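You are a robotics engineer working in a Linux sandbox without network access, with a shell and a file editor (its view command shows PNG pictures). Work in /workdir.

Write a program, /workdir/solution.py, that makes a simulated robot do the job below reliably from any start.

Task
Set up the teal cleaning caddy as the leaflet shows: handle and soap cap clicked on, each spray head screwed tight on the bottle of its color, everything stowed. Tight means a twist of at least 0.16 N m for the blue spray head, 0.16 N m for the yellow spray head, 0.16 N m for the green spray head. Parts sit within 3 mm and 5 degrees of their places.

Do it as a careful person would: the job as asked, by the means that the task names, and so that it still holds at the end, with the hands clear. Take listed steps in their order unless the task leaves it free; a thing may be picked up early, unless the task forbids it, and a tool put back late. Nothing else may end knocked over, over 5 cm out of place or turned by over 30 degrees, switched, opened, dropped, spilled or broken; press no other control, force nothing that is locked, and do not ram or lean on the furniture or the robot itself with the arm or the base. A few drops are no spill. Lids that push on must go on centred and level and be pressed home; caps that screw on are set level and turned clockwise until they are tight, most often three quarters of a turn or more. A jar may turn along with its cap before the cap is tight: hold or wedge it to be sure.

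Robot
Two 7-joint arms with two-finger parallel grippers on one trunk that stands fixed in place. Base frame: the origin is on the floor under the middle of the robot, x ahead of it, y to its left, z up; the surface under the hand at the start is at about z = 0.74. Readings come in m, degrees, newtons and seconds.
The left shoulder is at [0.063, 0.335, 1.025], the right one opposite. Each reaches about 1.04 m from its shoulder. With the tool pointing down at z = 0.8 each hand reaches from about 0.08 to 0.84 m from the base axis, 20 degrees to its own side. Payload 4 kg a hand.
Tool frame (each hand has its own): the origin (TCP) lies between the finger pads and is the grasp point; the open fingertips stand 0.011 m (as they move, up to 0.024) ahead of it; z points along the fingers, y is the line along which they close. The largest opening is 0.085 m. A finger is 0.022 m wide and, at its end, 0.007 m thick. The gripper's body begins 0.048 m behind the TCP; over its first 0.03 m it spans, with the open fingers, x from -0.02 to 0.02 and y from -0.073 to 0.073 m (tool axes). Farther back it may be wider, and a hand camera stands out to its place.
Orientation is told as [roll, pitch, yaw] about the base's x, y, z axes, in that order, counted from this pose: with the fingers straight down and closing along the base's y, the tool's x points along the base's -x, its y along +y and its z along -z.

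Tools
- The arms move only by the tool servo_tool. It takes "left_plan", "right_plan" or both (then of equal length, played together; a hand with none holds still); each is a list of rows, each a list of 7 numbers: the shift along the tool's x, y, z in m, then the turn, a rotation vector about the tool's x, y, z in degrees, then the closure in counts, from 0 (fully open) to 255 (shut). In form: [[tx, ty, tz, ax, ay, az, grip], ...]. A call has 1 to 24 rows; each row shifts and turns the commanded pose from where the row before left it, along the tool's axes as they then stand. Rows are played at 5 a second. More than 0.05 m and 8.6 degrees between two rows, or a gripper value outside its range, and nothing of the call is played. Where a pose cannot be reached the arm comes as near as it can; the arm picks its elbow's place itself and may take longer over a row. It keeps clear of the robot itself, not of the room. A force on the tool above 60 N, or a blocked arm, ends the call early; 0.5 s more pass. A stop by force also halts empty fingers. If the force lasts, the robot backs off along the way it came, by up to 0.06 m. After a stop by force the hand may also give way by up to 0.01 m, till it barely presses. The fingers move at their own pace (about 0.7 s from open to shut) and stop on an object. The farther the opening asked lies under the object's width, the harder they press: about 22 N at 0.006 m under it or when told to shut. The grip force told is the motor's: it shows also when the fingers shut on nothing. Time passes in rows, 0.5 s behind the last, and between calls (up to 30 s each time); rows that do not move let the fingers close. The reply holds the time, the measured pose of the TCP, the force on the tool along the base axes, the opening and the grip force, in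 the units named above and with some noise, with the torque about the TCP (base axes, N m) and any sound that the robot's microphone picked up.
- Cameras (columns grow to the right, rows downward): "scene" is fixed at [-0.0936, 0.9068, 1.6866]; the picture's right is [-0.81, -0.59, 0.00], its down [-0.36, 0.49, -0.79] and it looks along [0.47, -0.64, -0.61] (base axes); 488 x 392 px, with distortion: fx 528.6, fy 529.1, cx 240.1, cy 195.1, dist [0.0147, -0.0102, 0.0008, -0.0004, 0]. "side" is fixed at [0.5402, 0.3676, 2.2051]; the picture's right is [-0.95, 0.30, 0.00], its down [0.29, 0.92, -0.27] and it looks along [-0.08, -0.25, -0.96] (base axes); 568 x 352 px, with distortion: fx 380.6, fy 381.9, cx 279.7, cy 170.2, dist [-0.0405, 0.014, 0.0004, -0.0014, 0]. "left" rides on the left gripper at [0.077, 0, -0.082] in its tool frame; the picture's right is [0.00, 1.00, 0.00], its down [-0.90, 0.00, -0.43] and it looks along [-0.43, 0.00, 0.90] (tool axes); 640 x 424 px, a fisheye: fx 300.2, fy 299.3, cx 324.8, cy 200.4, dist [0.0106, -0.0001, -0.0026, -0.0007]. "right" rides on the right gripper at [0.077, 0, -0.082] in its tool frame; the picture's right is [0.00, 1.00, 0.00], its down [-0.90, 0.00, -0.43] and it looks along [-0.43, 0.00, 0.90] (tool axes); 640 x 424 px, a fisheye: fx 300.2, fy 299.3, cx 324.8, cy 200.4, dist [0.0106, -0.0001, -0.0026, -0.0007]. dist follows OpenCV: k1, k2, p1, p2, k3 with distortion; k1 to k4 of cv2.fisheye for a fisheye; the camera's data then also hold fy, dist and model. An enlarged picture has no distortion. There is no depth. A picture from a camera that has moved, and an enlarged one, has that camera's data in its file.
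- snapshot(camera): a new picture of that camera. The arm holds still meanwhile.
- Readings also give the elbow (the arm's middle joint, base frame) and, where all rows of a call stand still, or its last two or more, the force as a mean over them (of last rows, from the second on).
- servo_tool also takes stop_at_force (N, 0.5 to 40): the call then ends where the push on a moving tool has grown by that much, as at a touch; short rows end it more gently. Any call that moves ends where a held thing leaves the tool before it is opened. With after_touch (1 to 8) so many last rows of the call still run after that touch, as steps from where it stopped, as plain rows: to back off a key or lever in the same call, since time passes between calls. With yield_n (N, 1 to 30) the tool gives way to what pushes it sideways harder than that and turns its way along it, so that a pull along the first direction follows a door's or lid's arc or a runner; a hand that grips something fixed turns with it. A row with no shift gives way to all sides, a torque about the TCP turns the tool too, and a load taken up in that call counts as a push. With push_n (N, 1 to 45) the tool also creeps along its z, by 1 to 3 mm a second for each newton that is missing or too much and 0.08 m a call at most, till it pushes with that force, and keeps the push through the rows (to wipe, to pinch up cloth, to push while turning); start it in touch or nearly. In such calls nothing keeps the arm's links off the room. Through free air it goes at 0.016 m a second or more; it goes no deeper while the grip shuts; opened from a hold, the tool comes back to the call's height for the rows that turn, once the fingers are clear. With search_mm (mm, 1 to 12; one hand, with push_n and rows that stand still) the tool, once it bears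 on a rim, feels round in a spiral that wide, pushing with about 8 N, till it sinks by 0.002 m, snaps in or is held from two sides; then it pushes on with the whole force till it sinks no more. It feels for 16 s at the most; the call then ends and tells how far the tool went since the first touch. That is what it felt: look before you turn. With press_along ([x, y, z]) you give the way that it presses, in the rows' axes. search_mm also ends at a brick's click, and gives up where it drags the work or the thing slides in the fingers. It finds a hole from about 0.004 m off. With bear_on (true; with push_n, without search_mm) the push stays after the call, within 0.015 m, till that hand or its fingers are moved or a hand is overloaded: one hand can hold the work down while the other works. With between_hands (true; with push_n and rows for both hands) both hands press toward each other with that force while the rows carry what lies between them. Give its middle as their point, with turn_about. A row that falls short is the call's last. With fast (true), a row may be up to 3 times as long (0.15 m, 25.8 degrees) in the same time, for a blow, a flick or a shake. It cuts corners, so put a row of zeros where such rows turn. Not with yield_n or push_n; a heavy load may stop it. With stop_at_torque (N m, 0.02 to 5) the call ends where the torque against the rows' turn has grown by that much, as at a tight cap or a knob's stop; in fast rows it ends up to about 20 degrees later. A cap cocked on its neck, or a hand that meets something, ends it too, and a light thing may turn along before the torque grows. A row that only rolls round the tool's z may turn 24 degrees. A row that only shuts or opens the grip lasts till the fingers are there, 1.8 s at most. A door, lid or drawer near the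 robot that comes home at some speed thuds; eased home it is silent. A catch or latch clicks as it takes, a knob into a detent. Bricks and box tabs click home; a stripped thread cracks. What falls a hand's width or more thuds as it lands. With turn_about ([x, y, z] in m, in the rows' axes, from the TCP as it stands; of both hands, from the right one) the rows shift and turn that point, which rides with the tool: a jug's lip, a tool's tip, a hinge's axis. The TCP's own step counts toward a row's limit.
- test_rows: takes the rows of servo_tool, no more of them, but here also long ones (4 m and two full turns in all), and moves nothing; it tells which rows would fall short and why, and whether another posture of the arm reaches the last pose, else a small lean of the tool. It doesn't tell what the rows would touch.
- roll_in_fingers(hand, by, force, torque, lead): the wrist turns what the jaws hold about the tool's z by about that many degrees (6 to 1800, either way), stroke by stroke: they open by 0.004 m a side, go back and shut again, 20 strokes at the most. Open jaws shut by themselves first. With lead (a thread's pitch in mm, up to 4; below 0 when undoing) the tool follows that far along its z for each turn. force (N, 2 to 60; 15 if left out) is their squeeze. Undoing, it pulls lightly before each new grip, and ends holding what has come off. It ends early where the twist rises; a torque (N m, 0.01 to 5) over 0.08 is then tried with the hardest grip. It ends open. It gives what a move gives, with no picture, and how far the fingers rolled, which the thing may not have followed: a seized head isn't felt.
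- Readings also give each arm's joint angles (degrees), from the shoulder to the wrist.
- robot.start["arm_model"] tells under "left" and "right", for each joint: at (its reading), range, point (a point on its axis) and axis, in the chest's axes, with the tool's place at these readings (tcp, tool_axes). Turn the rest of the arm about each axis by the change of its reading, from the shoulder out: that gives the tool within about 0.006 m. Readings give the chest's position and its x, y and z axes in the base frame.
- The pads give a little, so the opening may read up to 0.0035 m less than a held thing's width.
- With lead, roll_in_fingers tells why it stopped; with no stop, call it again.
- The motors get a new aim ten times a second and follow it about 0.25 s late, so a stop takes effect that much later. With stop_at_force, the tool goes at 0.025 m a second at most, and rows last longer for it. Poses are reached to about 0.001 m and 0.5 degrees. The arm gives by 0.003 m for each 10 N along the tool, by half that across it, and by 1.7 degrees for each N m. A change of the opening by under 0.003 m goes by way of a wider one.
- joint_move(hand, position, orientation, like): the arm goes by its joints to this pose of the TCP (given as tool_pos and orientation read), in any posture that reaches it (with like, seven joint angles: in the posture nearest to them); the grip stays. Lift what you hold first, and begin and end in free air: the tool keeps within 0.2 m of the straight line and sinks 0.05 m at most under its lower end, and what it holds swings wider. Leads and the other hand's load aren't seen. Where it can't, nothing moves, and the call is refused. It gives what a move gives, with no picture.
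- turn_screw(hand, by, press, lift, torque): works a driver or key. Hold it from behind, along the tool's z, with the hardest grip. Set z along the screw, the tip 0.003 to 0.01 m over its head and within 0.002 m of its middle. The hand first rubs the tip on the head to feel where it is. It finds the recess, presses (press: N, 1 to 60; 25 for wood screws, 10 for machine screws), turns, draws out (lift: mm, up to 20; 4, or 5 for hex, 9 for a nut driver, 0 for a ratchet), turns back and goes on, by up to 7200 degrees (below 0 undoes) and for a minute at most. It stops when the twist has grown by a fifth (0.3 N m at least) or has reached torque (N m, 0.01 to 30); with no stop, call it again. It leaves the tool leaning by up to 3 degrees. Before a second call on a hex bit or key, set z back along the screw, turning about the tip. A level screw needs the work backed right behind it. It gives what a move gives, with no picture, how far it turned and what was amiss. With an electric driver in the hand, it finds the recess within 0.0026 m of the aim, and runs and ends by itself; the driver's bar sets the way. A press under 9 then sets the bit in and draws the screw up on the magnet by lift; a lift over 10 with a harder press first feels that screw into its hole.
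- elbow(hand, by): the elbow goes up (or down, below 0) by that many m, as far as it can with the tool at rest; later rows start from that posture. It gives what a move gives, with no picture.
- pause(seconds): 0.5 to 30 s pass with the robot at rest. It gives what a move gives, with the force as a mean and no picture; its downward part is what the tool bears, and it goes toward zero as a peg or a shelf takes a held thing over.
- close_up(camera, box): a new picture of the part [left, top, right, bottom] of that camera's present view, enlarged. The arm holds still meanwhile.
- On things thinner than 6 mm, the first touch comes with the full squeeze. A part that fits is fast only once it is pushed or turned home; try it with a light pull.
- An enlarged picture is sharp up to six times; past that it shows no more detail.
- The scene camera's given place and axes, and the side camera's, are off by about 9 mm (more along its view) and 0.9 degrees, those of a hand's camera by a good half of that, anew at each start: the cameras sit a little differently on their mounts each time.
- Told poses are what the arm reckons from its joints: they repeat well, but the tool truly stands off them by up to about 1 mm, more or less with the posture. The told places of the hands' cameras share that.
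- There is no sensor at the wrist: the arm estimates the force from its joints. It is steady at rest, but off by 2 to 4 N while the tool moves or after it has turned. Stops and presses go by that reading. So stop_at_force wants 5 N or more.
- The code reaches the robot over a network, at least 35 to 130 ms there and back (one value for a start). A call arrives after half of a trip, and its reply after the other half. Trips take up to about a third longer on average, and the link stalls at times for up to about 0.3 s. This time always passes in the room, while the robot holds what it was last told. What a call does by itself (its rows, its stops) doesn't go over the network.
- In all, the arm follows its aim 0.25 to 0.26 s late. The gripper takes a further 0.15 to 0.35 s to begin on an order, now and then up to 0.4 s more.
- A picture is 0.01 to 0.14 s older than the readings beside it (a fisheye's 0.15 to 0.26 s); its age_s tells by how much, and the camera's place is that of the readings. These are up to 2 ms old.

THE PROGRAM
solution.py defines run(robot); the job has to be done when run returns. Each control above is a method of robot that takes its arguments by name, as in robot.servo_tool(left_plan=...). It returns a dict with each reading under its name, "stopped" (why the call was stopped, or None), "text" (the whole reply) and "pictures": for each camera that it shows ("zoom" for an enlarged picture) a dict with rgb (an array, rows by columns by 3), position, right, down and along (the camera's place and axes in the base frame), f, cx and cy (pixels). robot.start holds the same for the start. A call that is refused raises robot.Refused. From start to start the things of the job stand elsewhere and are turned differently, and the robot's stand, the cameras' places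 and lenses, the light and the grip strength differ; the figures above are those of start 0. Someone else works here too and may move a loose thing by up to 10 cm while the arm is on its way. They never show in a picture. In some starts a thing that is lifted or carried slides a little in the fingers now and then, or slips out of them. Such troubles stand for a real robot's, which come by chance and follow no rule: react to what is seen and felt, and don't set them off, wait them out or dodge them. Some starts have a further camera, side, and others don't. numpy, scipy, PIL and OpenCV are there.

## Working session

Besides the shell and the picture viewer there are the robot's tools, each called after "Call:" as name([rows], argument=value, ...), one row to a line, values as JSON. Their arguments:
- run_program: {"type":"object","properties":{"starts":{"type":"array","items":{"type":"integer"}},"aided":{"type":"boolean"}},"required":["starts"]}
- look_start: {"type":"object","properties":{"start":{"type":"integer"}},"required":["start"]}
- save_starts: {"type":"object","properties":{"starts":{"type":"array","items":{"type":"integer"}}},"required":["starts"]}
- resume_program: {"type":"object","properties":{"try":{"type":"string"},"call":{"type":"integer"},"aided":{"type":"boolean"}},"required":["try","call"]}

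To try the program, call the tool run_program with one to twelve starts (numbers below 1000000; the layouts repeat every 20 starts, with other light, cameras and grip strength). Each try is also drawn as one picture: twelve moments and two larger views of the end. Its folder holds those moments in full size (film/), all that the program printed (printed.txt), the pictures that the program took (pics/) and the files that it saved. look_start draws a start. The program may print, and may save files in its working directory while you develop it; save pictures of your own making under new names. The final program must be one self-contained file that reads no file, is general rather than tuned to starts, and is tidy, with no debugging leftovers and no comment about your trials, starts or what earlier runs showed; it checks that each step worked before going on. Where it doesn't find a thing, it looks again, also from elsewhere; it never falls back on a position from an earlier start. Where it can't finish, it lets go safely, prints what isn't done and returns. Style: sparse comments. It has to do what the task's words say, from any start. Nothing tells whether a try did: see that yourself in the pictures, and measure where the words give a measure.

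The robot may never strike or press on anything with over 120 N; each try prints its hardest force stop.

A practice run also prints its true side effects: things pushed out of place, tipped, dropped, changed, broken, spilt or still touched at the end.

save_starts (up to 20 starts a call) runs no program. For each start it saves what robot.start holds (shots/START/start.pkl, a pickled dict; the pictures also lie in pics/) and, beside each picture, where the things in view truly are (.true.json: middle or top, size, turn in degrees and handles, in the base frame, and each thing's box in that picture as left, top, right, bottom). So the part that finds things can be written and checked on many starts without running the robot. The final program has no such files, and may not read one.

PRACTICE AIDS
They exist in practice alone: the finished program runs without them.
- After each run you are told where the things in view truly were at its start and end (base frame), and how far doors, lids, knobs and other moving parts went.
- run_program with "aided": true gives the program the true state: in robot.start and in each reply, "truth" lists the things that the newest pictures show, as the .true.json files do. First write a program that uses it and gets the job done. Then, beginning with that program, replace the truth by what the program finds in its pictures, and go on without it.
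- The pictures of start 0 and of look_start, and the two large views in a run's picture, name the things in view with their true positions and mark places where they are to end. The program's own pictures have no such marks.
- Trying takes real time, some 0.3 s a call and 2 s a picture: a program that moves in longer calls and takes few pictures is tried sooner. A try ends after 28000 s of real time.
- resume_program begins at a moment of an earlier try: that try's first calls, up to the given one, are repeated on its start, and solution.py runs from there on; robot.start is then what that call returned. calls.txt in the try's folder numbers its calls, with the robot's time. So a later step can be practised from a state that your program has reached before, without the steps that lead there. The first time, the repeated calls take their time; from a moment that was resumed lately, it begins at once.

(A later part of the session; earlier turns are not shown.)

```bash
cd /workdir && cat src/b_vision.py
```

```text
# ---------------------------------------------------------------- pictures

CAMERA = np.array([0.077, 0.0, -0.082])
LENS = frame(CAMERA, (0, -25.5, 0)) @ spin(90)
MOUNT_SLACK = (0.005, 0.005, 0.005, 0.4, 0.4, 0.4)
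TONE_AXES = np.array([[1 / 3, 1 / 3, 1 / 3], [1, -1, 0], [0, 1, -1]], np.float32)
TONE_SLACK = np.array([0.15, 0.04, 0.04], np.float32)
TONES = {  # ranges of lightness, red over green and green over blue, as logarithms relative to the table
    "table": ((-0.4, 0.4), (-0.015, 0.015), (-0.03, 0.03)),
    "teal": ((-1.4, 0.0), (-1.6, -0.42), (-0.24, -0.08)),
    "blue": ((-1.1, 0.0), (-0.8, -0.25), (-0.9, -0.42)),
    "yellow": ((-0.9, 0.2), (0.0, 0.17), (0.45, 1.8)),
    "green": ((-1.2, 0.1), (-0.9, -0.3), (0.18, 0.9)),
    "purple": ((-0.8, 0.3), (0.0, 0.2), (-0.75, -0.33)),
    "orange": ((-1.1, 0.0), (0.24, 0.5), (0.22, 0.8)),
    "cream": ((-0.5, 0.2), (-0.05, 0.03), (0.09, 0.2)),
    "bristle": ((-0.8, 0.15), (-0.04, 0.03), (0.1, 0.27)),
    "wood": ((-0.9, -0.15), (0.08, 0.15), (0.1, 0.21)),
    "white": ((-0.35, 0.8), (-0.17, -0.06), (-0.21, -0.08)),
    "black": ((-3.0, -0.75), (-0.17, -0.03), (-0.21, -0.02)),
    "brown": ((-1.6, -0.56), (0.03, 0.11), (-0.15, -0.005)),
}
ROOM_COLOURS = ("white", "black", "brown", "wood")
DIRECTIONS = unit(np.array(list(itertools.product(range(-2, 3), range(-2, 3), range(2)))[::1], float))


class View:
    """One picture of a hand's camera. The mount is the camera's correction, in the tool frame."""

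    def __init__(self, picture, hand):
        self.lens, self.hand, self.tool = picture, hand, hand.pose.copy()
        self.gripper = Thing("gripper", self.tool, gripper_shape(round(hand.width * 1000), False))
        self.image = cv2.GaussianBlur(picture["rgb"].astype(np.float32), (0, 0), 0.7)
        self.maps, self.off_table = {}, np.zeros(self.image.shape[:2], bool)
        if hand.table is None:
            hand.table = self.table_colour()
        self.tone = np.log((self.image + 10) / hand.table) @ TONE_AXES.T

    def table_colour(self):
        x, y = np.meshgrid(np.arange(0.35, 0.8, 0.012), np.arange(-0.6, 0.6, 0.012))
        spots = self.project(np.c_[x.ravel(), y.ravel(), np.full(x.size, TABLE)])
        seen = np.log(self.sample(self.image, spots[self.framed(spots)]) + 10)
        usual = np.median(seen, axis=0)
        for share in (0.5, 0.25):
            usual = np.median(seen[np.argsort(norm(seen - usual, axis=1))[:int(len(seen) * share) + 1]], axis=0)
        return np.exp(usual)

    @property
    def camera(self):
        return self.tool @ self.hand.mount @ LENS

    def project(self, points):
        local = carry(inv(self.camera).astype(points.dtype), points)
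        x, y, z = local[..., 0], local[..., 1], local[..., 2]
        r = np.hypot(x, y) + 1e-9
        angle = np.arctan2(r, z)
        a2 = np.minimum(angle * angle, 2)
        k1, k2, k3, k4 = map(float, self.lens["dist"])
        scale = angle * (1 + a2 * (k1 + a2 * (k2 + a2 * (k3 + a2 * k4)))) / r
        return np.stack([self.lens["f"] * scale * x + self.lens["cx"], self.lens["fy"] * scale * y + self.lens["cy"]], -1)

    def framed(self, spots, margin=2):
        height, width = self.image.shape[:2]
        u, v = spots[..., 0], spots[..., 1]
        within = (u - self.lens["cx"]) ** 2 + (v - self.lens["cy"]) ** 2 < (1.11 * self.lens["f"] - margin) ** 2
        return within & (u > margin) & (v > margin) & (u < width - 1 - margin) & (v < height - 1 - margin)

    @staticmethod
    def sample(image, spots):
        grid = spots.astype(np.float32).reshape(len(spots), -1, 2)
        values = cv2.remap(image, grid[..., 0], grid[..., 1], cv2.INTER_LINEAR, borderMode=cv2.BORDER_REPLICATE)
        return values.reshape(spots.shape[:-1] + image.shape[2:])

    def likeness(self, colour):
        """For each pixel, how well it has that colour, from 0 to 1."""
        if colour not in self.maps:
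            low, high = np.array(TONES[colour], np.float32).T
            off = np.maximum(low - self.tone, self.tone - high).clip(0) / TONE_SLACK
            self.maps[colour] = np.exp(-0.5 * (off * off).sum(-1)).astype(np.float32)
        return self.maps[colour]

    def covered(self, thing):
        mask = np.zeros(self.image.shape[:2], np.uint8)
        eye = self.camera
        for i, piece in enumerate(thing.shape.pieces):
            points = carry(thing.pose, np.r_[piece.corners, thing.shape.points[thing.shape.owner == i]])
            points = points[unit(points - eye[:3, 3]) @ eye[:3, 2] > 0.25]
            if len(points) > 2 and piece.colour != "table":
                cv2.fillConvexPoly(mask, cv2.convexHull(self.project(points).round().astype(np.int32)), 1)
        return cv2.dilate(mask, np.ones((3, 3), np.uint8)).astype(bool)

    def witness(self, colours, things):
        """For each colour, how much each pixel counts. Where a known thing shows, only a colour that it
        hasn't tells anything: that something stands before it. Any thing's shade may look brown."""
        weights = {colour: (~self.covered(self.gripper)).astype(np.float32) for colour in colours}
        for mask, own in [(self.off_table, ROOM_COLOURS)] + [(self.covered(t), t.shape.patches) for t in things]:
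            for colour, weight in weights.items():
                weight[mask] *= 0 if colour in (*own, "brown") else self.likeness(colour)[mask]
        return weights


def outline(view, thing, others):
    """Points on the thing's visible colour edges, the way out of each, and the colour within."""
    eye = view.camera[:3, 3]
    scene = [thing, *others] + ([] if thing is view.gripper else [view.gripper])
    points, outward, sources = [], [], []
    for piece in thing.shape.pieces:
        corners = carry(thing.pose, piece.corners)
        ahead = unit(corners.mean(0) - eye)
        rays = corners - eye
        if piece.rough or (rays @ ahead).min() < 0.01:
            continue
        across = unit(np.cross(ahead, (0.31, 0.53, 0.79)))
        flat = rays @ np.c_[across, np.cross(ahead, across)] / (rays @ ahead)[:, None]
        ring = cv2.convexHull(flat.astype(np.float32), returnPoints=False).ravel()
        ring = np.r_[ring, ring[0]]
        run = np.r_[0, np.cumsum(norm(np.diff(flat[ring], axis=0), axis=1))]
        at = np.arange(0.003, run[-1], max(2.5 / view.lens["f"], run[-1] / 120))
        i = np.searchsorted(run, at) - 1
        a, b = corners[ring[i]], corners[ring[i + 1]]
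        p = a + (b - a) * ((at - run[i]) / (run[i + 1] - run[i]))[:, None]
        points.append(p)
        outward.append(side_of(p - eye, b - a, p - corners.mean(0)))
        sources += [piece] * len(p)
    if not points:
        return np.zeros((0, 3)), np.zeros((0, 3)), np.array([])
    points, outward = np.concatenate(points), np.concatenate(outward)
    step = outward * (1.2 / view.lens["f"] * norm(points - eye, axis=1))[:, None]
    depth, hits, owners = cast(eye, np.r_[points - step, points + 1.5 * step], scene)
    keep = np.array([within is own and (beyond is None or beyond.colour not in (own.colour, "any"))
                     for own, within, beyond in zip(sources, hits, hits[len(points):])])
    colours = np.array([s.colour for s in sources], object)
    if thing.shape.marks:  # at a graze the glossy walls mirror the table; their tops show light against the deck
        behind = depth.reshape(2, -1) - norm(points - eye, axis=1)
        lip = (hits[:len(points)] == sources) & (owners[len(points):] == thing) & (behind[1] > 0.012)
        keep = (keep | lip) & (behind[0] > -5 * norm(step, axis=1))
        colours[lip] = "rim"
    points, outward, colours = points[keep], outward[keep], colours[keep]
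    if thing.shape.marks:
        rim, inward = carry(thing.pose, thing.shape.marks[0]), thing.shape.marks[1] @ thing.pose[:3, :3].T
        depth, _, owners = cast(eye, np.r_[rim - 0.001 * inward, rim + 0.002 * inward], scene)
        free = ((owners == thing) & (depth > np.tile(norm(rim - eye, axis=1), 2) - 0.003)).reshape(2, -1).all(0)
        keep = free & ((unit(eye - rim) * inward).sum(1) < 0.03)
        points = np.r_[points, rim[keep]]
        outward = np.r_[outward, side_of(rim - eye, np.cross(inward, thing.pose[:3, 2]), inward)[keep]]
        colours = np.r_[colours, ["rim"] * keep.sum()]
    return points, outward, colours


def side_of(rays, tangents, toward):
    n = unit(np.cross(rays, tangents))
    return n * np.sign((n * toward).sum(1))[:, None]


def edges(view, thing, others, span):
    """Seeks the outline's edges within span pixels. Gives the points, how many pixels each edge lies
    outside its point, how clear it is, and the pixels that it moves for each metre of the point.
    Pixels count less close up, where the models are coarser than the picture."""
    points, outward, colours = outline(view, thing, others)
    spots = view.project(points)
    keep = view.framed(spots, 4)
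    if keep.sum() < 8:
        return np.zeros((0, 3)), np.zeros(0), np.zeros(0), np.zeros((0, 3))
    points, outward, colours, spots = points[keep], outward[keep], colours[keep], spots[keep]
    tangent = unit(view.project(points + 1e-5 * np.cross(outward, unit(points - view.camera[:3, 3]))) - spots)
    across = tangent[:, ::-1] * (1, -1)
    gain = ((view.project(points + 1e-5 * outward) - spots) * across).sum(1) / 1e-5
    across *= np.sign(gain)[:, None]
    steps = np.arange(-span - 6, span + 6.1, 0.5)
    lines = spots[:, None] + steps[:, None] * across[:, None]
    shades = sum(view.sample(view.image, lines + t * tangent[:, None]) for t in (-0.8, 0, 0.8)) / 3 / view.hand.table
    change = np.zeros(lines.shape[:2])
    change[:, 1:-1] = norm((shades[:, 2:] - shades[:, :-2]) @ TONE_AXES.T * (0.5, 1, 1), axis=2)
    fitting = (np.roll(shades, 2, 1).sum(2) > np.roll(shades, -2, 1).sum(2)).astype(float)
    for colour in set(colours) - {"rim"}:
        like = view.sample(view.likeness(colour), lines[colours == colour])
        within = np.maximum(np.roll(like, 3, 1), np.roll(like, 5, 1))
        fitting[colours == colour] = within * (1 - 0.9 * np.minimum(np.roll(like, -3, 1), np.roll(like, -5, 1)))
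    peak = (change >= np.roll(change, 1, 1)) & (change >= np.roll(change, -1, 1))
    clear = change ** 2 / (change ** 2 + 0.025 ** 2) * (0.15 + 0.85 * fitting)
    rows, centre = np.arange(len(points)), np.zeros(len(points))
    if span > 3:
        shifts = np.array([s for s in itertools.product(np.arange(-span, span + 0.1), repeat=2) if norm(s) <= span])
        ridge = cv2.GaussianBlur(clear * peak * (1 + change), (9, 1), 2)
        votes = ridge[rows, np.rint(2 * (shifts @ across.T - steps[0])).astype(int)].mean(1)
        centre = across @ shifts[np.argmax(votes * (1 - 0.1 * (norm(shifts, axis=1) / span) ** 2))]
    apart = abs(steps - centre[:, None])
    merit = clear * peak * np.sqrt(change) * np.exp(-0.5 * (apart / min(span, 2.5)) ** 2) * (apart < 3.4)
    best = merit.argmax(1).clip(1, len(steps) - 2)
    a, b, c = (change[rows, best + k] for k in (-1, 0, 1))
    offsets = steps[best] + 0.25 * np.clip((a - c) / np.minimum(a - 2 * b + c, -1e-9), -1, 1)
    doubt = np.hypot(1, 0.0004 * gain)
    return points, offsets / doubt, clear[rows, best] * (merit[rows, best] > 0), outward * (abs(gain) / doubt)[:, None]


def adjust(views, loose, fixed, spans=(7, 3, 2, 2), hands=()):
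    """Fits the models to the edges. loose maps each thing to a frame and how far it may shift (m) and turn
    (degrees) in it. The camera mounts of the given hands are fitted too, held by their finger pads."""
    frames = [pivot for pivot, _ in loose.values()]
    spread = np.concatenate([s for _, s in loose.values()] + [MOUNT_SLACK for _ in hands])
    total = np.zeros(len(spread))

    def levers(pivot, points, gain):
        return np.c_[gain @ pivot[:3, :3], np.radians(np.cross(points - pivot[:3, 3], gain) @ pivot[:3, :3])]

    for span in spans:
        rows, offsets, weights = [], [], []
        for view in views:
            for k, thing in enumerate([*loose, *([view.gripper] if hands else [])]):
                own = thing is view.gripper
                others = [] if own else [t for t in (*loose, *fixed) if t is not thing]
                points, offset, clear, gain = edges(view, thing, others, span * (3 if own and span > 3 else 1))
                row = np.zeros((len(points), len(total)))
                if not own:
                    row[:, 6 * k:6 * k + 6] = levers(frames[k], points, gain)
                if view.hand in hands:
                    m = 6 * (len(loose) + hands.index(view.hand))
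                    row[:, m:m + 6] = -levers(view.tool @ frame(CAMERA), points, gain)
                rows.append(row * spread)
                offsets.append(offset)
                weights.append(clear / (0.2 ** 2 * (len(points) + 30)))
        rows, offsets, weights = map(np.concatenate, (rows, offsets, weights))
        step = np.zeros(len(total))
        for scale in np.geomspace(2 * span, max(0.4, span / 5), 6):
            weighted = rows.T * (weights / (1 + ((offsets - rows @ step) / scale) ** 2))
            step = np.linalg.solve(weighted @ rows + np.eye(len(total)), weighted @ offsets - total)
        total += step
        moves = [frame(s[:3], s[3:]) for s in (step * spread).reshape(-1, 6)]
        for thing, pivot, move in zip(loose, frames, moves):
            thing.pose = pivot @ move @ inv(pivot) @ thing.pose
        for hand, move in zip(hands, moves[len(loose):]):
            hand.mount = frame(CAMERA) @ move @ frame(-CAMERA) @ hand.mount


def find_mount(views):
    """A first measure of a camera's mount, from where the open fingers show in its pictures."""
    view, light = views[0], np.max([v.tone[..., 0] for v in views], axis=0)
    points, outward, _ = outline(view, view.gripper, [])
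    shifts = np.array(list(itertools.product(np.linspace(-0.021, 0.021, 29), repeat=3)))
    moved = points[::2] - (shifts @ view.tool[:3, :3].T)[:, None]
    within, beyond = (view.sample(light, view.project(moved + k * outward[::2])) for k in (-0.0012, 0.0012))
    view.hand.mount = frame(shifts[np.clip(beyond - within, -0.6, 0.6).mean(1).argmax()])
    adjust(views, {}, [], (3, 3, 2), [view.hand])


def match(shape, poses, views, masks, count, lenient=False):
    """How well the pictures' colours fit the shape at each of the poses; if lenient, only those that show."""
    turns, shifts = poses[:, :3, :3].transpose(0, 2, 1).astype(np.float32), poses[:, None, :3, 3].astype(np.float32)
    scores, shares = [], []
    for colour, patch in shape.patches.items():
        patch = patch[:max(5, count // len(shape.patches))]
        points = shape.points[patch].astype(np.float32) @ turns + shifts
        normals = shape.normals[patch].astype(np.float32) @ turns
        sums = np.zeros((2, 2, len(poses)))
        for view, mask in zip(views, masks):
            back = view.camera[:3, 3].astype(np.float32) - points
            distance = np.sqrt(np.einsum("ijk,ijk->ij", back, back))
            facing = np.einsum("ijk,ijk->ij", back, normals) / distance
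            probes = [(0, facing > 0.15)] + ([(1, abs(facing) < 0.3)] if count > 20 and not shape.flat else [])
            for beside, used in probes:
                which, far = np.nonzero(used)[0], distance[used]
                pixels = view.project(points[used] + normals[used] * (beside * (0.004 + 0.008 * far[:, None])))
                framed = view.framed(pixels)
                u, v = (pixels[framed] + 0.5).astype(int).T
                weight = mask[colour][v, u] * np.minimum(0.4 / far[framed], 1) ** 2
                if lenient and not beside:
                    weight *= np.minimum(2 * facing[used][framed], 1) ** 3
                for total, values in zip(sums[beside], (weight * view.likeness(colour)[v, u], weight)):
                    total += np.bincount(which[framed], values, len(poses))
        within, around = sums[:, 0] / (sums[:, 1] + (0.004 if lenient else 0.04) * len(patch))
        scores.append(0.03 + within * (1 - 0.8 * around))
        shares.append(sums[0, 1] / len(patch) * len(shape.patches[colour]) ** 0.5 + 1e-6 if lenient else 1)
    return np.exp(np.average(np.log(scores), 0, shares))


def hiding(view, thing, others):
    """Those of the others that stand between the camera and a good part of the thing."""
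    points = carry(thing.pose, thing.shape.points[:60])
    eye = view.camera[:3, 3]
    depth, _, owners = cast(eye, points, others)
    ahead = owners[depth < norm(points - eye, axis=1) - 0.002]
    return [t for t in others if (ahead == t).sum() > 3]


def agreement(thing, views, others):
    """The share of the thing's outline that shows where it should, and the points in it. Edges that run
    along a shift would fit anyway, so the worst direction counts most."""
    _, offsets, clear, gain = map(np.concatenate, zip(*[edges(view, thing, others, 2) for view in views]))
    found = np.minimum(2 * clear, 1) * np.exp(-(offsets / 1.1) ** 2)
    overall = found.sum() / (len(found) + 15)
    weights = (DIRECTIONS @ unit(gain).T) ** 4
    return np.sqrt(overall * ((weights @ found + 5 * overall) / (weights.sum(1) + 5)).min()), len(found)


def support(thing, views, others, lenient=True):
    """How well the pictures bear the thing out where it is thought to be, from 0 to 1, and on how many points."""
    outlines, count = agreement(thing, views, others)
    masks = [view.witness(thing.shape.patches, hiding(view, thing, others)) for view in views]
    colours, share = match(thing.shape, thing.pose[None], views, masks, 300, lenient)[0], 0.25 if lenient else 0.5
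    support.parts = outlines, colours
    return outlines ** (1 - share) * colours ** share, count


def resting(thing):
    """The freedom of a thing that rests on something level."""
    turn = 10 if thing.shape.repeat or thing.tilt > 20 else 0.01
    return frame(thing.place), (0.01, 0.01, 0.0005, 0.1, 0.1, turn)


def placed(stance, spots):
    poses = np.tile(np.eye(4), (len(spots), 1, 1))
    poses[:, :3, :3] = Rotation.from_rotvec(spots[:, 2:] * UP, degrees=True).as_matrix()
    poses[:, :2, 3] = spots[:, :2]
    return poses @ stance


def search(name, stance, area, views, others):
    """Seeks a thing in the area (x from, x to, y from, y to). Gives the best find and its support."""
    shape = SHAPES[name]
    step = np.clip(shape.radius / 9, 0.005, 0.014)
    repeat = shape.repeat if stance[2, 2] > 0.9 else 360
    yaws = np.arange(-120, -59, 5) if name == "leaflet" else np.arange(0, repeat, 15) if repeat else [0]
    grid = np.array(np.meshgrid(np.arange(*area[:2], step), np.arange(*area[2:], step))).reshape(2, -1).T
    for other in others:
        middles = np.c_[grid, np.full(len(grid), carry(stance, shape.middle)[2])]
        grid = grid[other.shape.distance(carry(inv(other.pose), middles)) > 0.005 if other.name != "stand" else ...]
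    spots = np.c_[np.repeat(grid, len(yaws), axis=0), np.tile(yaws, len(grid))]
    masks = [view.witness(shape.patches, others) for view in views]

    def best(spots, count, keep):
        scores = np.concatenate([match(shape, placed(stance, spots[i:i + 5000]), views, masks, count)
                                 for i in range(0, len(spots), 5000)])
        order = np.argsort(-scores)[:keep]
        return spots[order], scores[order]

    finds = [(None, 0)]
    if not len(spots):
        return finds[0]
    for count, keep in ((np.clip(2500000 // len(spots), 12, 60), 4000), (75, 700), (200, 400)):
        spots, scores = best(spots, count, keep)
    rng, top = np.random.default_rng(0), scores[0]
    for attempt in range(int(0.4 / shape.radius) + 6):
        if not len(spots) or scores[0] < max(0.5 * top, 0.1) or (attempt > 1 and max(s for _, s in finds) > 0.62):
            break
        spot = spots[0]
        for width in (1, 0.5, 0.25):
            nearby = spot + rng.normal(size=(60, 3)) * (step, step, 10 * bool(repeat)) * width
            spot = best(np.r_[[spot], nearby], 240, 1)[0][0]
        for flip in (0, 180) if name == "caddy" else (0,):
            thing = Thing(name, frame((*spot[:2], 0), (0, 0, spot[2] + flip)) @ stance)
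            adjust(views, {thing: resting(thing)}, others, (8, 4, 3, 2))
            finds.append((thing, support(thing, views, others, False)[0]))
        turn = abs((spots[:, 2] - spots[0, 2] + repeat / 2) % max(repeat, 1) - repeat / 2)
        apart = (norm(spots[:, :2] - spots[0, :2], axis=1) > 3 * step) | (turn > 25)
        spots, scores = spots[apart], scores[apart]
    search.all = finds[1:]
    return max(finds, key=lambda find: find[1])


def has_slid(before, view, load, others):
    """Whether an edge crosses the middle of a held thing where the earlier picture has none."""
    angles = np.radians(np.arange(-16, 63, 0.1))
    middle = carry(view.tool, CAMERA + 0.12 * np.c_[-np.sin(angles), 0 * angles, np.cos(angles)])
    _, pieces, owners = cast(view.camera[:3, 3], middle, [load, view.gripper, *others])
    own = np.array([owner is load and piece.colour != "any" for owner, piece in zip(owners, pieces)])
    spots = view.project(middle)[:, None] + np.arange(-5, 6)[:, None] * (1, 0)
    old, new = (norm(gaussian_filter1d(np.log(v.sample(v.image, spots) + 25).mean(1), 1.5, 0, 1), axis=1)
                for v in (before, view))
    return (~maximum_filter1d(~own, 9) & (new > 0.15) & (maximum_filter1d(old, 7) < 0.25 * new)).any()


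def fit_held(load, pads, views, others):
    """Measures a held thing that may have slid or turned between the pads; the last view is from the side."""
    slides = itertools.product(np.linspace(-0.012, 0.012, 9), np.linspace(-0.009, 0.024, 12), range(-60, 61, 4))
    poses = pads @ np.array([frame((x, 0, z), (0, turn, 0)) for x, z, turn in slides]) @ inv(pads) @ load.pose
    scores = match(load.shape, poses, views, [view.witness(load.shape.patches, []) for view in views], 200, True)
    twins = [Thing(load.name, pose) for pose in (load.pose, *poses[np.argsort(-scores)[:15:3]])]
    for twin in twins:
        adjust(views[-1:], {twin: (pads, (0.004, 0.0001, 0.004, 0.1, 5, 0.1))}, others, (7, 3))
        adjust(views, {twin: (pads, (0.002, 0.0002, 0.002, 0.3, 2, 0.3))}, others, (3, 2, 2))
    score, best = max(((support(twin, views, others)[0], twin) for twin in twins), key=lambda find: find[0])
    return best.pose, score


def find_table(views):
    """The table's top, as a thin slab."""
    cell, origin = 0.01, np.array([0.1, -1.1])
    grid = np.stack(np.meshgrid(np.arange(120), np.arange(220)), -1) * cell + origin
    points = np.concatenate([grid, np.full(grid.shape[:2] + (1,), TABLE)], -1)
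    seen = total = 0
    for view in views:
        pixels = view.project(points)
        weight = view.framed(pixels) * (1 - view.sample(view.covered(view.gripper).astype(np.float32), pixels))
        weight /= norm(points - view.camera[:3, 3], axis=2) ** 2
        seen, total = seen + weight * view.sample(view.likeness("table"), pixels), total + weight
    mask = cv2.morphologyEx((seen > 0.55 * total + 0.2).astype(np.uint8), cv2.MORPH_OPEN, np.ones((5, 5), np.uint8))
    corners = cv2.boxPoints(cv2.minAreaRect(cv2.findNonZero(mask))) * cell + origin
    slab = Piece("any", [(1000 * x, 1000 * y, z) for x, y in corners for z in (-1, 0)], True)
    return Thing("table", frame(UP * TABLE), Shape(slab, spacing=0.03))
```

```bash
cd /workdir && cat src/c_hand.py src/d_plan.py src/e_scene.py
```

```text
# ---------------------------------------------------------------- the hands

UPPER_ARM, FOREARM, WRIST = 0.4207, 0.3145, 0.3095
FULL_OPENING, MOST_ROLL = 0.085, 150


class Trouble(Exception):
    """A step didn't work."""


def glide(start, goal, anchor=DOWN, laps=0, stride=0.04, swing=8):
    """Poses in row-sized steps. The frame in which the tool stands at anchor goes straight, turning
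    about the vertical the short way round, and by so many laps more."""
    a, b = start @ inv(anchor), goal @ inv(anchor)
    (lean_a, yaw_a), (lean_b, yaw_b) = lean_and_yaw(a), lean_and_yaw(b)
    turn = wrap(yaw_b - yaw_a) + 360 * laps
    angle = np.hypot(turn, norm(lean_b - lean_a))
    way = norm(b[:3, 3] - a[:3, 3]) + np.radians(norm(lean_b - lean_a)) * norm(anchor[:3, 3])
    count = int(max(way / stride, angle / swing)) + 1
    return [frame(a[:3, 3] + f * (b[:3, 3] - a[:3, 3]), lean_a + f * (lean_b - lean_a)) @ spin(yaw_a + f * turn) @ anchor
            for f in np.arange(1, count + 1) / count]


def closure_for(opening):
    return int(np.clip(round(255 * (1 - opening / FULL_OPENING)), 0, 255))


class Hand:
    """One arm. The grasp is the tool's pose in the frame of the load, if there is one."""

    def __init__(self, robot, name):
        self.robot, self.name, self.side = robot, name, 1 if name == "left" else -1
        joints = robot.start["arm_model"][name]["point"]
        self.shoulder = np.add(robot.start["chest position"], (*joints[0][:2], joints[1][2]))
        self.mount, self.table = np.eye(4), None
        self.load, self.grasp, self.held = None, DOWN, None
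        self.closure, self.sounds = 0, ""
        self.read(robot.start)
        self.aim = self.pose

    def read(self, reply):
        own = {key[len(self.name) + 1:]: value for key, value in reply.items() if key.startswith(self.name)}
        self.pose = frame(own["tool_pos"])
        self.pose[:3, :3] = Rotation.from_euler("xyz", own["orientation"], degrees=True).as_matrix() @ DOWN[:3, :3]
        self.width, self.elbow, self.joints = own["grip_width"], np.array(own["elbow"]), own["joint angles"]
        self.roll, self.squeeze = -self.side * self.joints[6], own["grasp_force"]
        self.sounds += str(reply.get("heard") or "")
        if self.load:
            self.load.pose = self.pose @ inv(self.grasp)

    @property
    def body(self):
        return Thing("hand", self.pose, gripper_shape(round(self.width * 1000)))

    @property
    def pads(self):
        return self.pose @ frame(UP * (finger_reach(self.width) - 0.008))

    def lost_load(self):
        return self.width < 0.003 or self.squeeze < 2

    def bearing(self, pose):
        return bearing_of(pose[:3, 3] - self.shoulder)

    def posture(self, pose):
        """With the elbow up: how far the wrist is from the shoulder, how it bends, and how it is rolled."""
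        x, y, z, place = pose[:3].T
        to_wrist = place - WRIST * z - self.shoulder
        length, along = norm(to_wrist), unit(to_wrist)
        lead = (length ** 2 + FOREARM ** 2 - UPPER_ARM ** 2) / (2 * length)
        forearm = lead * along - np.sqrt(max(FOREARM ** 2 - lead ** 2, 0)) * unit(UP - along[2] * along)
        return length, angle_between(forearm, z), bearing_of((forearm @ x, forearm @ y))

    def slack(self, pose):
        """How far the pose lies within reach, in m, whatever its roll."""
        length, bend, _ = self.posture(pose)
        return min(0.726 - length, length - 0.27, (113 - bend) / 400, (bend - 15) / 400, self.side * pose[1, 3] + 0.26)

    def reaches(self, pose):
        return self.slack(pose) >= 0 and abs(self.posture(pose)[2]) <= MOST_ROLL

    def within_reach(self, pose):
        inward = unit((self.shoulder - pose[:3, 3]) * (1, 1, 0))
        shifted = (frame(way * pull * inward) @ pose for pull in np.arange(0, 0.35, 0.005) for way in (1, -1))
        return next((near for near in shifted if self.slack(near) >= 0), pose)

    def glide_round(self, start, goal, anchor=DOWN):
        """Glides the way round that keeps the wrist within its range."""
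        path = glide(start, goal, anchor, swing=4)
        rolls = np.unwrap([self.roll] + [self.posture(self.within_reach(pose))[2] for pose in path], period=360)
        return glide(start, goal, anchor, round((wrap(rolls[-1]) - rolls[-1]) / 360))

    def station(self, x, y, z, roll, pitch=0):
        heading = frame((x, y, z), (0, 0, self.bearing(frame((x, y, z)))))
        return heading @ frame(turn=(0, -pitch, 0)) @ spin(180 + roll) @ DOWN

    def pressing(self, pose, force):
        """The aim at which the springy arm, held up at the pose, presses straight down with that force."""
        push, along, place = -force * UP, pose[:3, 2], pose[:3, 3]
        shift, turn = 0.0002 * (push + (push @ along) * along), 0
        for joint, stiffness in ((self.shoulder, 1600), (self.elbow, 1600), (place - WRIST * along, 500)):
            bend = np.cross(place - joint, push) / stiffness
            shift, turn = shift + np.cross(bend, place - joint), turn + bend
        return frame(shift) @ turned(pose, np.degrees(turn), place)

    def play(self, poses, **options):
        """Takes the aim through the poses. Tells what stopped it, if anything."""
        steps = []
        for last, pose in zip([self.aim, *poses], poses):
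            shift, turn = gap(last, pose)
            steps += [pose] if shift < 0.049 and turn < (25 if options.get("fast") else 8.5) else glide(last, pose, swing=6)
        for i in range(0, len(steps), 24):
            rows = []
            for pose in steps[i:i + 24]:
                step, self.aim = inv(self.aim) @ pose, pose
                rows.append([*map(float, step[:3, 3]), *map(float, turn_of(step)), self.closure])
            reply = self.robot.servo_tool(**{f"{self.name}_plan": rows}, **options)
            self.read(reply)
            if reply["stopped"]:
                self.aim = self.pose
                return reply["stopped"]
        return None

    def follow(self, poses):
        """Moves through free air, and makes sure that the tool gets there."""
        goal = poses[-1]
        for _ in range(3):
            stopped = self.play(poses + [goal] * 2)
            if stopped:
                raise Trouble(stopped)
            shift, turn = gap(self.pose, goal)
            if shift < 0.001 and turn < 0.35:
                return
            self.aim, poses = self.pose, glide(self.pose, goal)
        if shift > 0.003 or turn > 1.5:
            raise Trouble(f"the {self.name} hand fell short by {shift:.3f} m and {turn:.0f} degrees")

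    def move(self, goal, stride=0.02):
        self.follow(glide(self.aim, goal, stride=stride))

    def swing(self, goal):
        """Goes by the joints, into the posture with the elbow up."""
        like = [-self.side * self.bearing(goal), 10, 0, 85, 0, 90, -self.side * self.posture(goal)[2]]
        angles = Rotation.from_matrix((goal @ DOWN)[:3, :3]).as_euler("xyz", degrees=True)
        try:
            self.read(self.robot.joint_move(hand=self.name, position=goal[:3, 3].tolist(), orientation=angles.tolist(),
                                            like=list(map(float, like))))
            self.aim = goal if gap(self.pose, goal)[0] < 0.002 else self.pose
        except self.robot.Refused:
            self.follow(self.glide_round(self.aim, goal))

    def feel(self, goal, force=8):
        """Moves slowly until it touches something. Tells whether it did."""
        return bool(self.play(glide(self.aim, goal, stride=0.005) + [goal], stop_at_force=force))

    def press(self, pose, force):
        aim = self.pressing(pose, force)
        return self.play(glide(self.aim, aim, stride=0.007) + [aim])

    def jaws(self, opening):
        self.closure = closure_for(opening)
        self.play([self.aim] * 3)

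    def pinch(self, width, force):
        """Grips a thing that would crush, with about that force."""
        under = 0.0025
        for _ in range(3):
            self.jaws(width - 0.0007 - under)
            if abs(self.squeeze - force) < 0.25 * force:
                break
            under *= np.clip(force / max(self.squeeze, 1), 0.5, 1.5)

    def look(self):
        return View(self.robot.snapshot(camera=self.name)["pictures"][self.name], self)


# ---------------------------------------------------------------- grasps and routes

GRIPS = {  # where the fingertips stand on the thing (mm up it and off its middle), the jaws' turn, and a cost
    "handle": ((139, 0, 0, 0),),
    "bottle": ((117, 0, 0, 0),),
    "head": ((28, 0, 0, 0), (28, 0, 180, 0)),
    "box": ((75, 0, 0, 0), (85, 0, 0, 0.3), (76, 18, 0, 0.2), (76, -18, 0, 0.2), (78, 0, 90, 0.8), (86, 0, 90, 1.1)),
    "eraser": ((74, 0, 90, 0), (74, 0, 0, 0.2), (83, 0, 90, 0.3), (82, 12, 90, 0.6), (82, -12, 90, 0.6)),
    "soap": ((55, 0, 0, 0), (90, 0, 0, 0.3)),
    "cap": ((4, 0, 0, 0),),
    "roll": ((72, 0, 0, 0), (81, 0, 0, 0.3)),
    "brush": ((60, 0, 0, 0), (80, 0, 0, 0.4)),
}
PITCHES = range(-56, 57, 8)
NOZZLE_SWING = 115
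HOVER = 0.025
CARRYING = (0.83, 0.865, 0.9, 0.93, 0.96, 1.03)

Place = collections.namedtuple("Place", "host seat entry")
Plan = collections.namedtuple("Plan", "hand tool grasp width opening seat")


def kind(name):
    return name.split()[-1]


def place_of(name):
    """Where a part belongs: on what, at which pose on that, and how far above this pose it first meets it."""
    if kind(name) == "head":
        return Place(name.replace("head", "bottle"), frame(UP * 0.127), 0.109)
    if name == "soap cap":
        return Place("soap", frame(UP * 0.090), 0.012)
    x, y = {**ROUND_WELLS, **SQUARE_WELLS}[name][:2]
    return Place("caddy", frame((x / 1000, y / 1000, FLOOR)), 0.056 if name == "handle" else DECK - FLOOR)


def grasp_on(shape, low, shift, turn, pitch):
    """The tool's pose in the thing's frame, and the thing's width between the pads."""
    low, lean = low / 1000, np.radians(pitch)
    width = 2 * abs(shape.skin[shape.skin[:, 2] > low + 0.002] @ spin(turn)[:3, 1]).max()
    bite = min(0.016, (shape.top - low) / 2)
    centre = spin(turn) @ frame((shift / 1000, 0, low + bite * np.cos(lean) + 0.008 * abs(np.sin(lean))))
    return centre @ DOWN @ frame(turn=(0, pitch, 0)) @ frame(UP * (bite - finger_reach(width))), width


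def hand_skin(opening):
    return gripper_shape(round(1000 * min(opening, FULL_OPENING))).skin


def room(tool, opening, things, rises=(0, 0.025, 0.05, 0.09), enough=0.012):
    """How much room the hand has at that pose and on its way straight down to it."""
    points = carry(tool, hand_skin(opening))
    for rise in rises:
        enough = clearance(points + UP * rise, things, enough) if enough > 0 else enough
    return enough


def crowding(free):
    return np.inf if free < 0.0005 else 3 * (1 - free / 0.012) ** 3 + 0.3 * (1 - free / 0.012)


def strain(hand, tool, rise):
    """The cost of reaching a pose and the one that far above it."""
    slack, roll = min(hand.slack(tool), hand.slack(raised(tool, rise))), abs(hand.posture(tool)[2])
    if slack < 0.002 or roll > MOST_ROLL:
        return np.inf
    crossing, lean = max(0, -hand.side * tool[1, 3]), angle_between(tool[:3, 2], -UP)
    wrist = (roll / MOST_ROLL) ** 6 + (roll / 400) ** 2 + lean / 120 + (lean / 50) ** 2
    return max(0, 1 - slack / 0.03) ** 2 + wrist + 2 * crossing


def hidden(tool, thing, pose, others):
    """The share of the thing at that pose which the others hide from the hand's camera."""
    points, eye = carry(pose, thing.shape.points[:40]), carry(tool, CAMERA)
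    return (cast(eye, points, others)[0] < norm(points - eye, axis=1) - 0.002).mean()


def cheapest(options, further):
    """The best of the options (cost, choice), with the dearer part of the cost worked out only as needed."""
    best = np.inf, None
    for cost, choice in sorted(options, key=lambda option: option[0]):
        if cost >= best[0]:
            break
        more, result = further(choice)
        best = min(best, (cost + more, result), key=lambda option: option[0])
    return best


def hover_over(thing, tool):
    """How far the hand rises from the pose until its fingertips are clear above the thing."""
    return carry(thing.pose, thing.shape.corners)[:, 2].max() + HOVER - carry(tool, UP * 0.024)[2]


def seat_options(hand, thing, grasp, host, place):
    """The turns at which the thing may be set in its place, each with the cost of reaching it."""
    turns = np.arange(-195, 16, 15) if kind(thing.name) == "head" else np.arange(0, 360, thing.shape.repeat or 15)
    seats = [place.seat @ spin(turn) for turn in turns]
    return [(strain(hand, host.pose @ seat @ grasp, place.entry + 0.012), seat) for seat in seats]


def best_seat(options, thing, grasp, width, host, others):
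    def further(seat):
        pose = raised(host.pose @ seat, 0.03)
        cost = crowding(room(host.pose @ seat @ grasp, width + 0.002, others))
        return cost + hidden(pose @ grasp, thing, pose, others), seat

    return cheapest(options, further)


def plan_move(hands, thing, host, place, lift, others):
    """Chooses the hand, the grasp and the turn at which the thing is taken to its place."""
    yields = kind(thing.name) == "head" and thing.tilt < 20  # a hanging head turns into line with the jaws
    turns = (0, 12, -12, 24, -24, 35, -35) if yields else np.arange(0, 360, thing.shape.repeat or 15)

    def take(tool, width):
        cost, opening = min((crowding(room(tool, width + play, others)) + cost, width + play)
                            for play, cost in ((0.03, 0), (0.012, 0.3)))
        return cost + hidden(raised(tool, 0.04), thing, thing.pose, others), (tool, opening)

    def complete(choice):
        hand, grasp, width, starts, ends, least = choice
        first, start = cheapest(starts, lambda tool: take(tool, width))
        second, seat = best_seat(ends, thing, grasp, width, host, others) if start else (np.inf, None)
        return first + second - least, start and Plan(hand, start[0], grasp, width, start[1], seat)

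    options = []
    for hand, (*grip, cost), pitch in itertools.product(hands, GRIPS[kind(thing.name)], PITCHES):
        grasp, width = grasp_on(thing.shape, *grip, pitch)
        tools = [thing.pose @ spin(turn) @ grasp for turn in turns]
        starts = [(strain(hand, tool, max(lift, hover_over(thing, tool))) + yields * (turn / 25) ** 2, tool)
                  for turn, tool in zip(turns, tools)]
        ends = seat_options(hand, thing, grasp, host, place)
        least = min(cost for cost, _ in starts) + min(cost for cost, _ in ends)
        options.append((cost + least, (hand, grasp, width, starts, ends, least)))
    return cheapest(options, complete)


def nozzle_turn(head, bottle):
    """How far the nozzle points away from outward, anticlockwise."""
    return wrap(bearing_of((inv(bottle.pose) @ head.pose)[:, 0]) + 90)


def plan_turning(hands, head, bottle, others):
    """Chooses the grasp that lets the head swing widest about its bottle. Gives it with the swing's ends."""
    now, body = nozzle_turn(head, bottle), head.shape.skin[head.shape.skin[:, 2] > -0.015]
    beside = [thing for thing in others if thing is not bottle]

    def swing(hand, grasp, clear):
        ends = []
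        for step in (-5, 5):
            end = now
            while abs(end + step) <= max(NOZZLE_SWING, abs(end)):
                pose = head.pose @ spin(end + step - now)
                if not (hand.reaches(raised(pose @ grasp, 0.005)) and clear(pose)):
                    break
                end += step
            ends.append(end)
        return 60 / (ends[1] - ends[0] + 1) * 4 + max(ends[0], -ends[1], 0) / 20, ends

    def complete(choice):
        hand, grasp, width, least = choice
        points = np.r_[body, carry(grasp, hand_skin(width))] - 0.006 * UP
        cost, ends = swing(hand, grasp, lambda pose: clearance(carry(pose, points), beside, 0.003) >= 0.003)
        tool = head.pose @ grasp
        return cost - least + crowding(room(tool, width + 0.016, others)), (Plan(hand, tool, grasp, width, width + 0.016, None), ends)

    options = []
    for hand, turn, pitch in itertools.product(hands, (0, 180), PITCHES):
        grasp, width = grasp_on(head.shape, 20.5, 0, turn, pitch)  # the fingertips bear on the collar
        tool = head.pose @ grasp
        if np.isfinite(strain(hand, tool, hover_over(head, tool))):
            least = swing(hand, grasp, lambda pose: True)[0]
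            options.append((least + abs(pitch) / 30 + 2 * max(0, -hand.side * tool[1, 3]), (hand, grasp, width, least)))
    return cheapest(options, complete)


def facing(target, away, height, bearing):
    """The pose at which the camera looks at the target, along that bearing and from that far off."""
    eye = np.r_[(target - away * spin(bearing)[:3, 0])[:2], height]
    lean = frame(turn=(0, 20 - angle_between(target - eye, -UP), 0))
    return frame(eye, (0, 0, bearing)) @ lean @ DOWN @ frame(-CAMERA)


def plan_route(hand, goal, things):
    """A way to the goal over the things."""
    body = hand_skin(max(hand.width, FULL_OPENING * (1 - hand.closure / 255)))
    if hand.load:
        body = np.r_[body, carry(inv(hand.grasp), hand.load.shape.skin)]
    anchor = hand.grasp if hand.load and hand.load.tilt < 30 else DOWN
    best = -np.inf, None
    for height in CARRYING if hand.load else (0.955, 1.03, 0.92, 0.89, 0.86):
        above = [raised(end, max(0, height - carry(end, body)[:, 2].min())) for end in (hand.aim, goal)]
        legs = glide(hand.aim, above[0]), hand.glide_round(*above, anchor), glide(above[1], goal, stride=0.03)
        path = [hand.within_reach(pose) for leg in legs for pose in leg + leg[-1:]][:-2] + [goal]
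        spare = np.inf
        for pose in path:
            wanted = min(0.025, 0.4 * min(gap(pose, hand.aim)[0], gap(pose, goal)[0]))
            if wanted > 0.002:
                spare = min(spare, clearance(carry(pose, body), things, wanted) / wanted)
        best = max(best, (spare, path), key=lambda route: route[0])
        if spare >= 1:
            break
    if best[0] < 0.1:
        raise Trouble(f"no clear way for the {hand.name} hand")
    return best[1]


# ---------------------------------------------------------------- what is known of the table

SEARCH_ORDER = ("caddy", "handle", *[f"{c} {part}" for part in ("head", "bottle") for c in COLOURS], "dryer box",
                "soap", "bag roll", "brush", "leaflet", "eraser", "soap cap")
FOUND, THERE = {"soap cap": 0.45}, {"caddy": 0.42}


def usual_stance(name):
    return frame(UP * (TABLE + {"head": 0.12, "handle": 0.006}.get(kind(name), 0)))


def around(thing, reach):
    x, y = thing.place[:2]
    return x - reach, x + reach, y - reach, y + reach


class Scene:
    def __init__(self, views):
        self.table = find_table(views)
        (near, right), (far, left) = self.table.shape.corners[:, :2].min(0), self.table.shape.corners[:, :2].max(0)
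        self.area = near, far, right, left
        walls = [block((-500, 1500), (1000 * right - 200, 1000 * right - 80), (0, 2000)),
                 block((1000 * far + 20, 1000 * far + 200), 1500, (0, 2000))]
        self.walls = Thing("walls", np.eye(4), Shape(*[Piece("any", w, True) for w in walls], spacing=0.5))
        self.things, self.seats = {}, {}
        for view in views:
            self.bound(view)

    def bound(self, view):
        view.off_table = ~view.covered(self.table)
        return view

    def others(self, *but):
        return [thing for thing in self.things.values() if thing not in but]

    def obstacles(self, *but):
        return self.others(*but) + [self.walls]

    def riders(self, host):
        direct = [self.things[name] for name, (on, _) in self.seats.items() if on is host]
        return direct + [rider for thing in direct for rider in self.riders(thing)]

    def settle(self):
        """Lets the parts that are fitted follow what they sit on."""
        for name, (host, seat) in self.seats.items():
            self.things[name].pose = host.pose @ seat

    def add_racks(self):
        heads = [self.things[f"{c} head"] for c in COLOURS]
        middle, along = np.mean([h.place for h in heads], axis=0), heads[2].place - heads[0].place
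        self.things["stand"] = Thing("stand", frame((*middle[:2], TABLE), (0, 0, bearing_of(along) + 90)))
        self.things["holder"] = Thing("holder", raised(self.things["handle"].pose, -0.006))

    def seek(self, name, area, views):
        old = self.things.get(name)
        unknown = [old, *self.riders(old)] if old else []
        found, score = search(name, usual_stance(name), area, views, self.others(*unknown))
        if score < FOUND.get(name, 0.36):
            return False
        self.seats.pop(name, None)
        self.shift(self.things.setdefault(name, found), found.pose)
        return True

    def shift(self, thing, pose):
        thing.pose = pose
        if thing.name in self.seats:
            host = self.seats[thing.name][0]
            self.seats[thing.name] = host, inv(host.pose) @ pose
        self.settle()

    def measure(self, thing, views, least=0.4):
        """Measures a thing where it was last seen. Gives its support, and on how many points."""
        twin, others = Thing(thing.name, thing.pose), self.others(thing)
        adjust(views, {twin: resting(twin)}, others)
        score, count = support(twin, views, others)
        if score >= least:
            self.shift(thing, twin.pose)
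        return score, count
```

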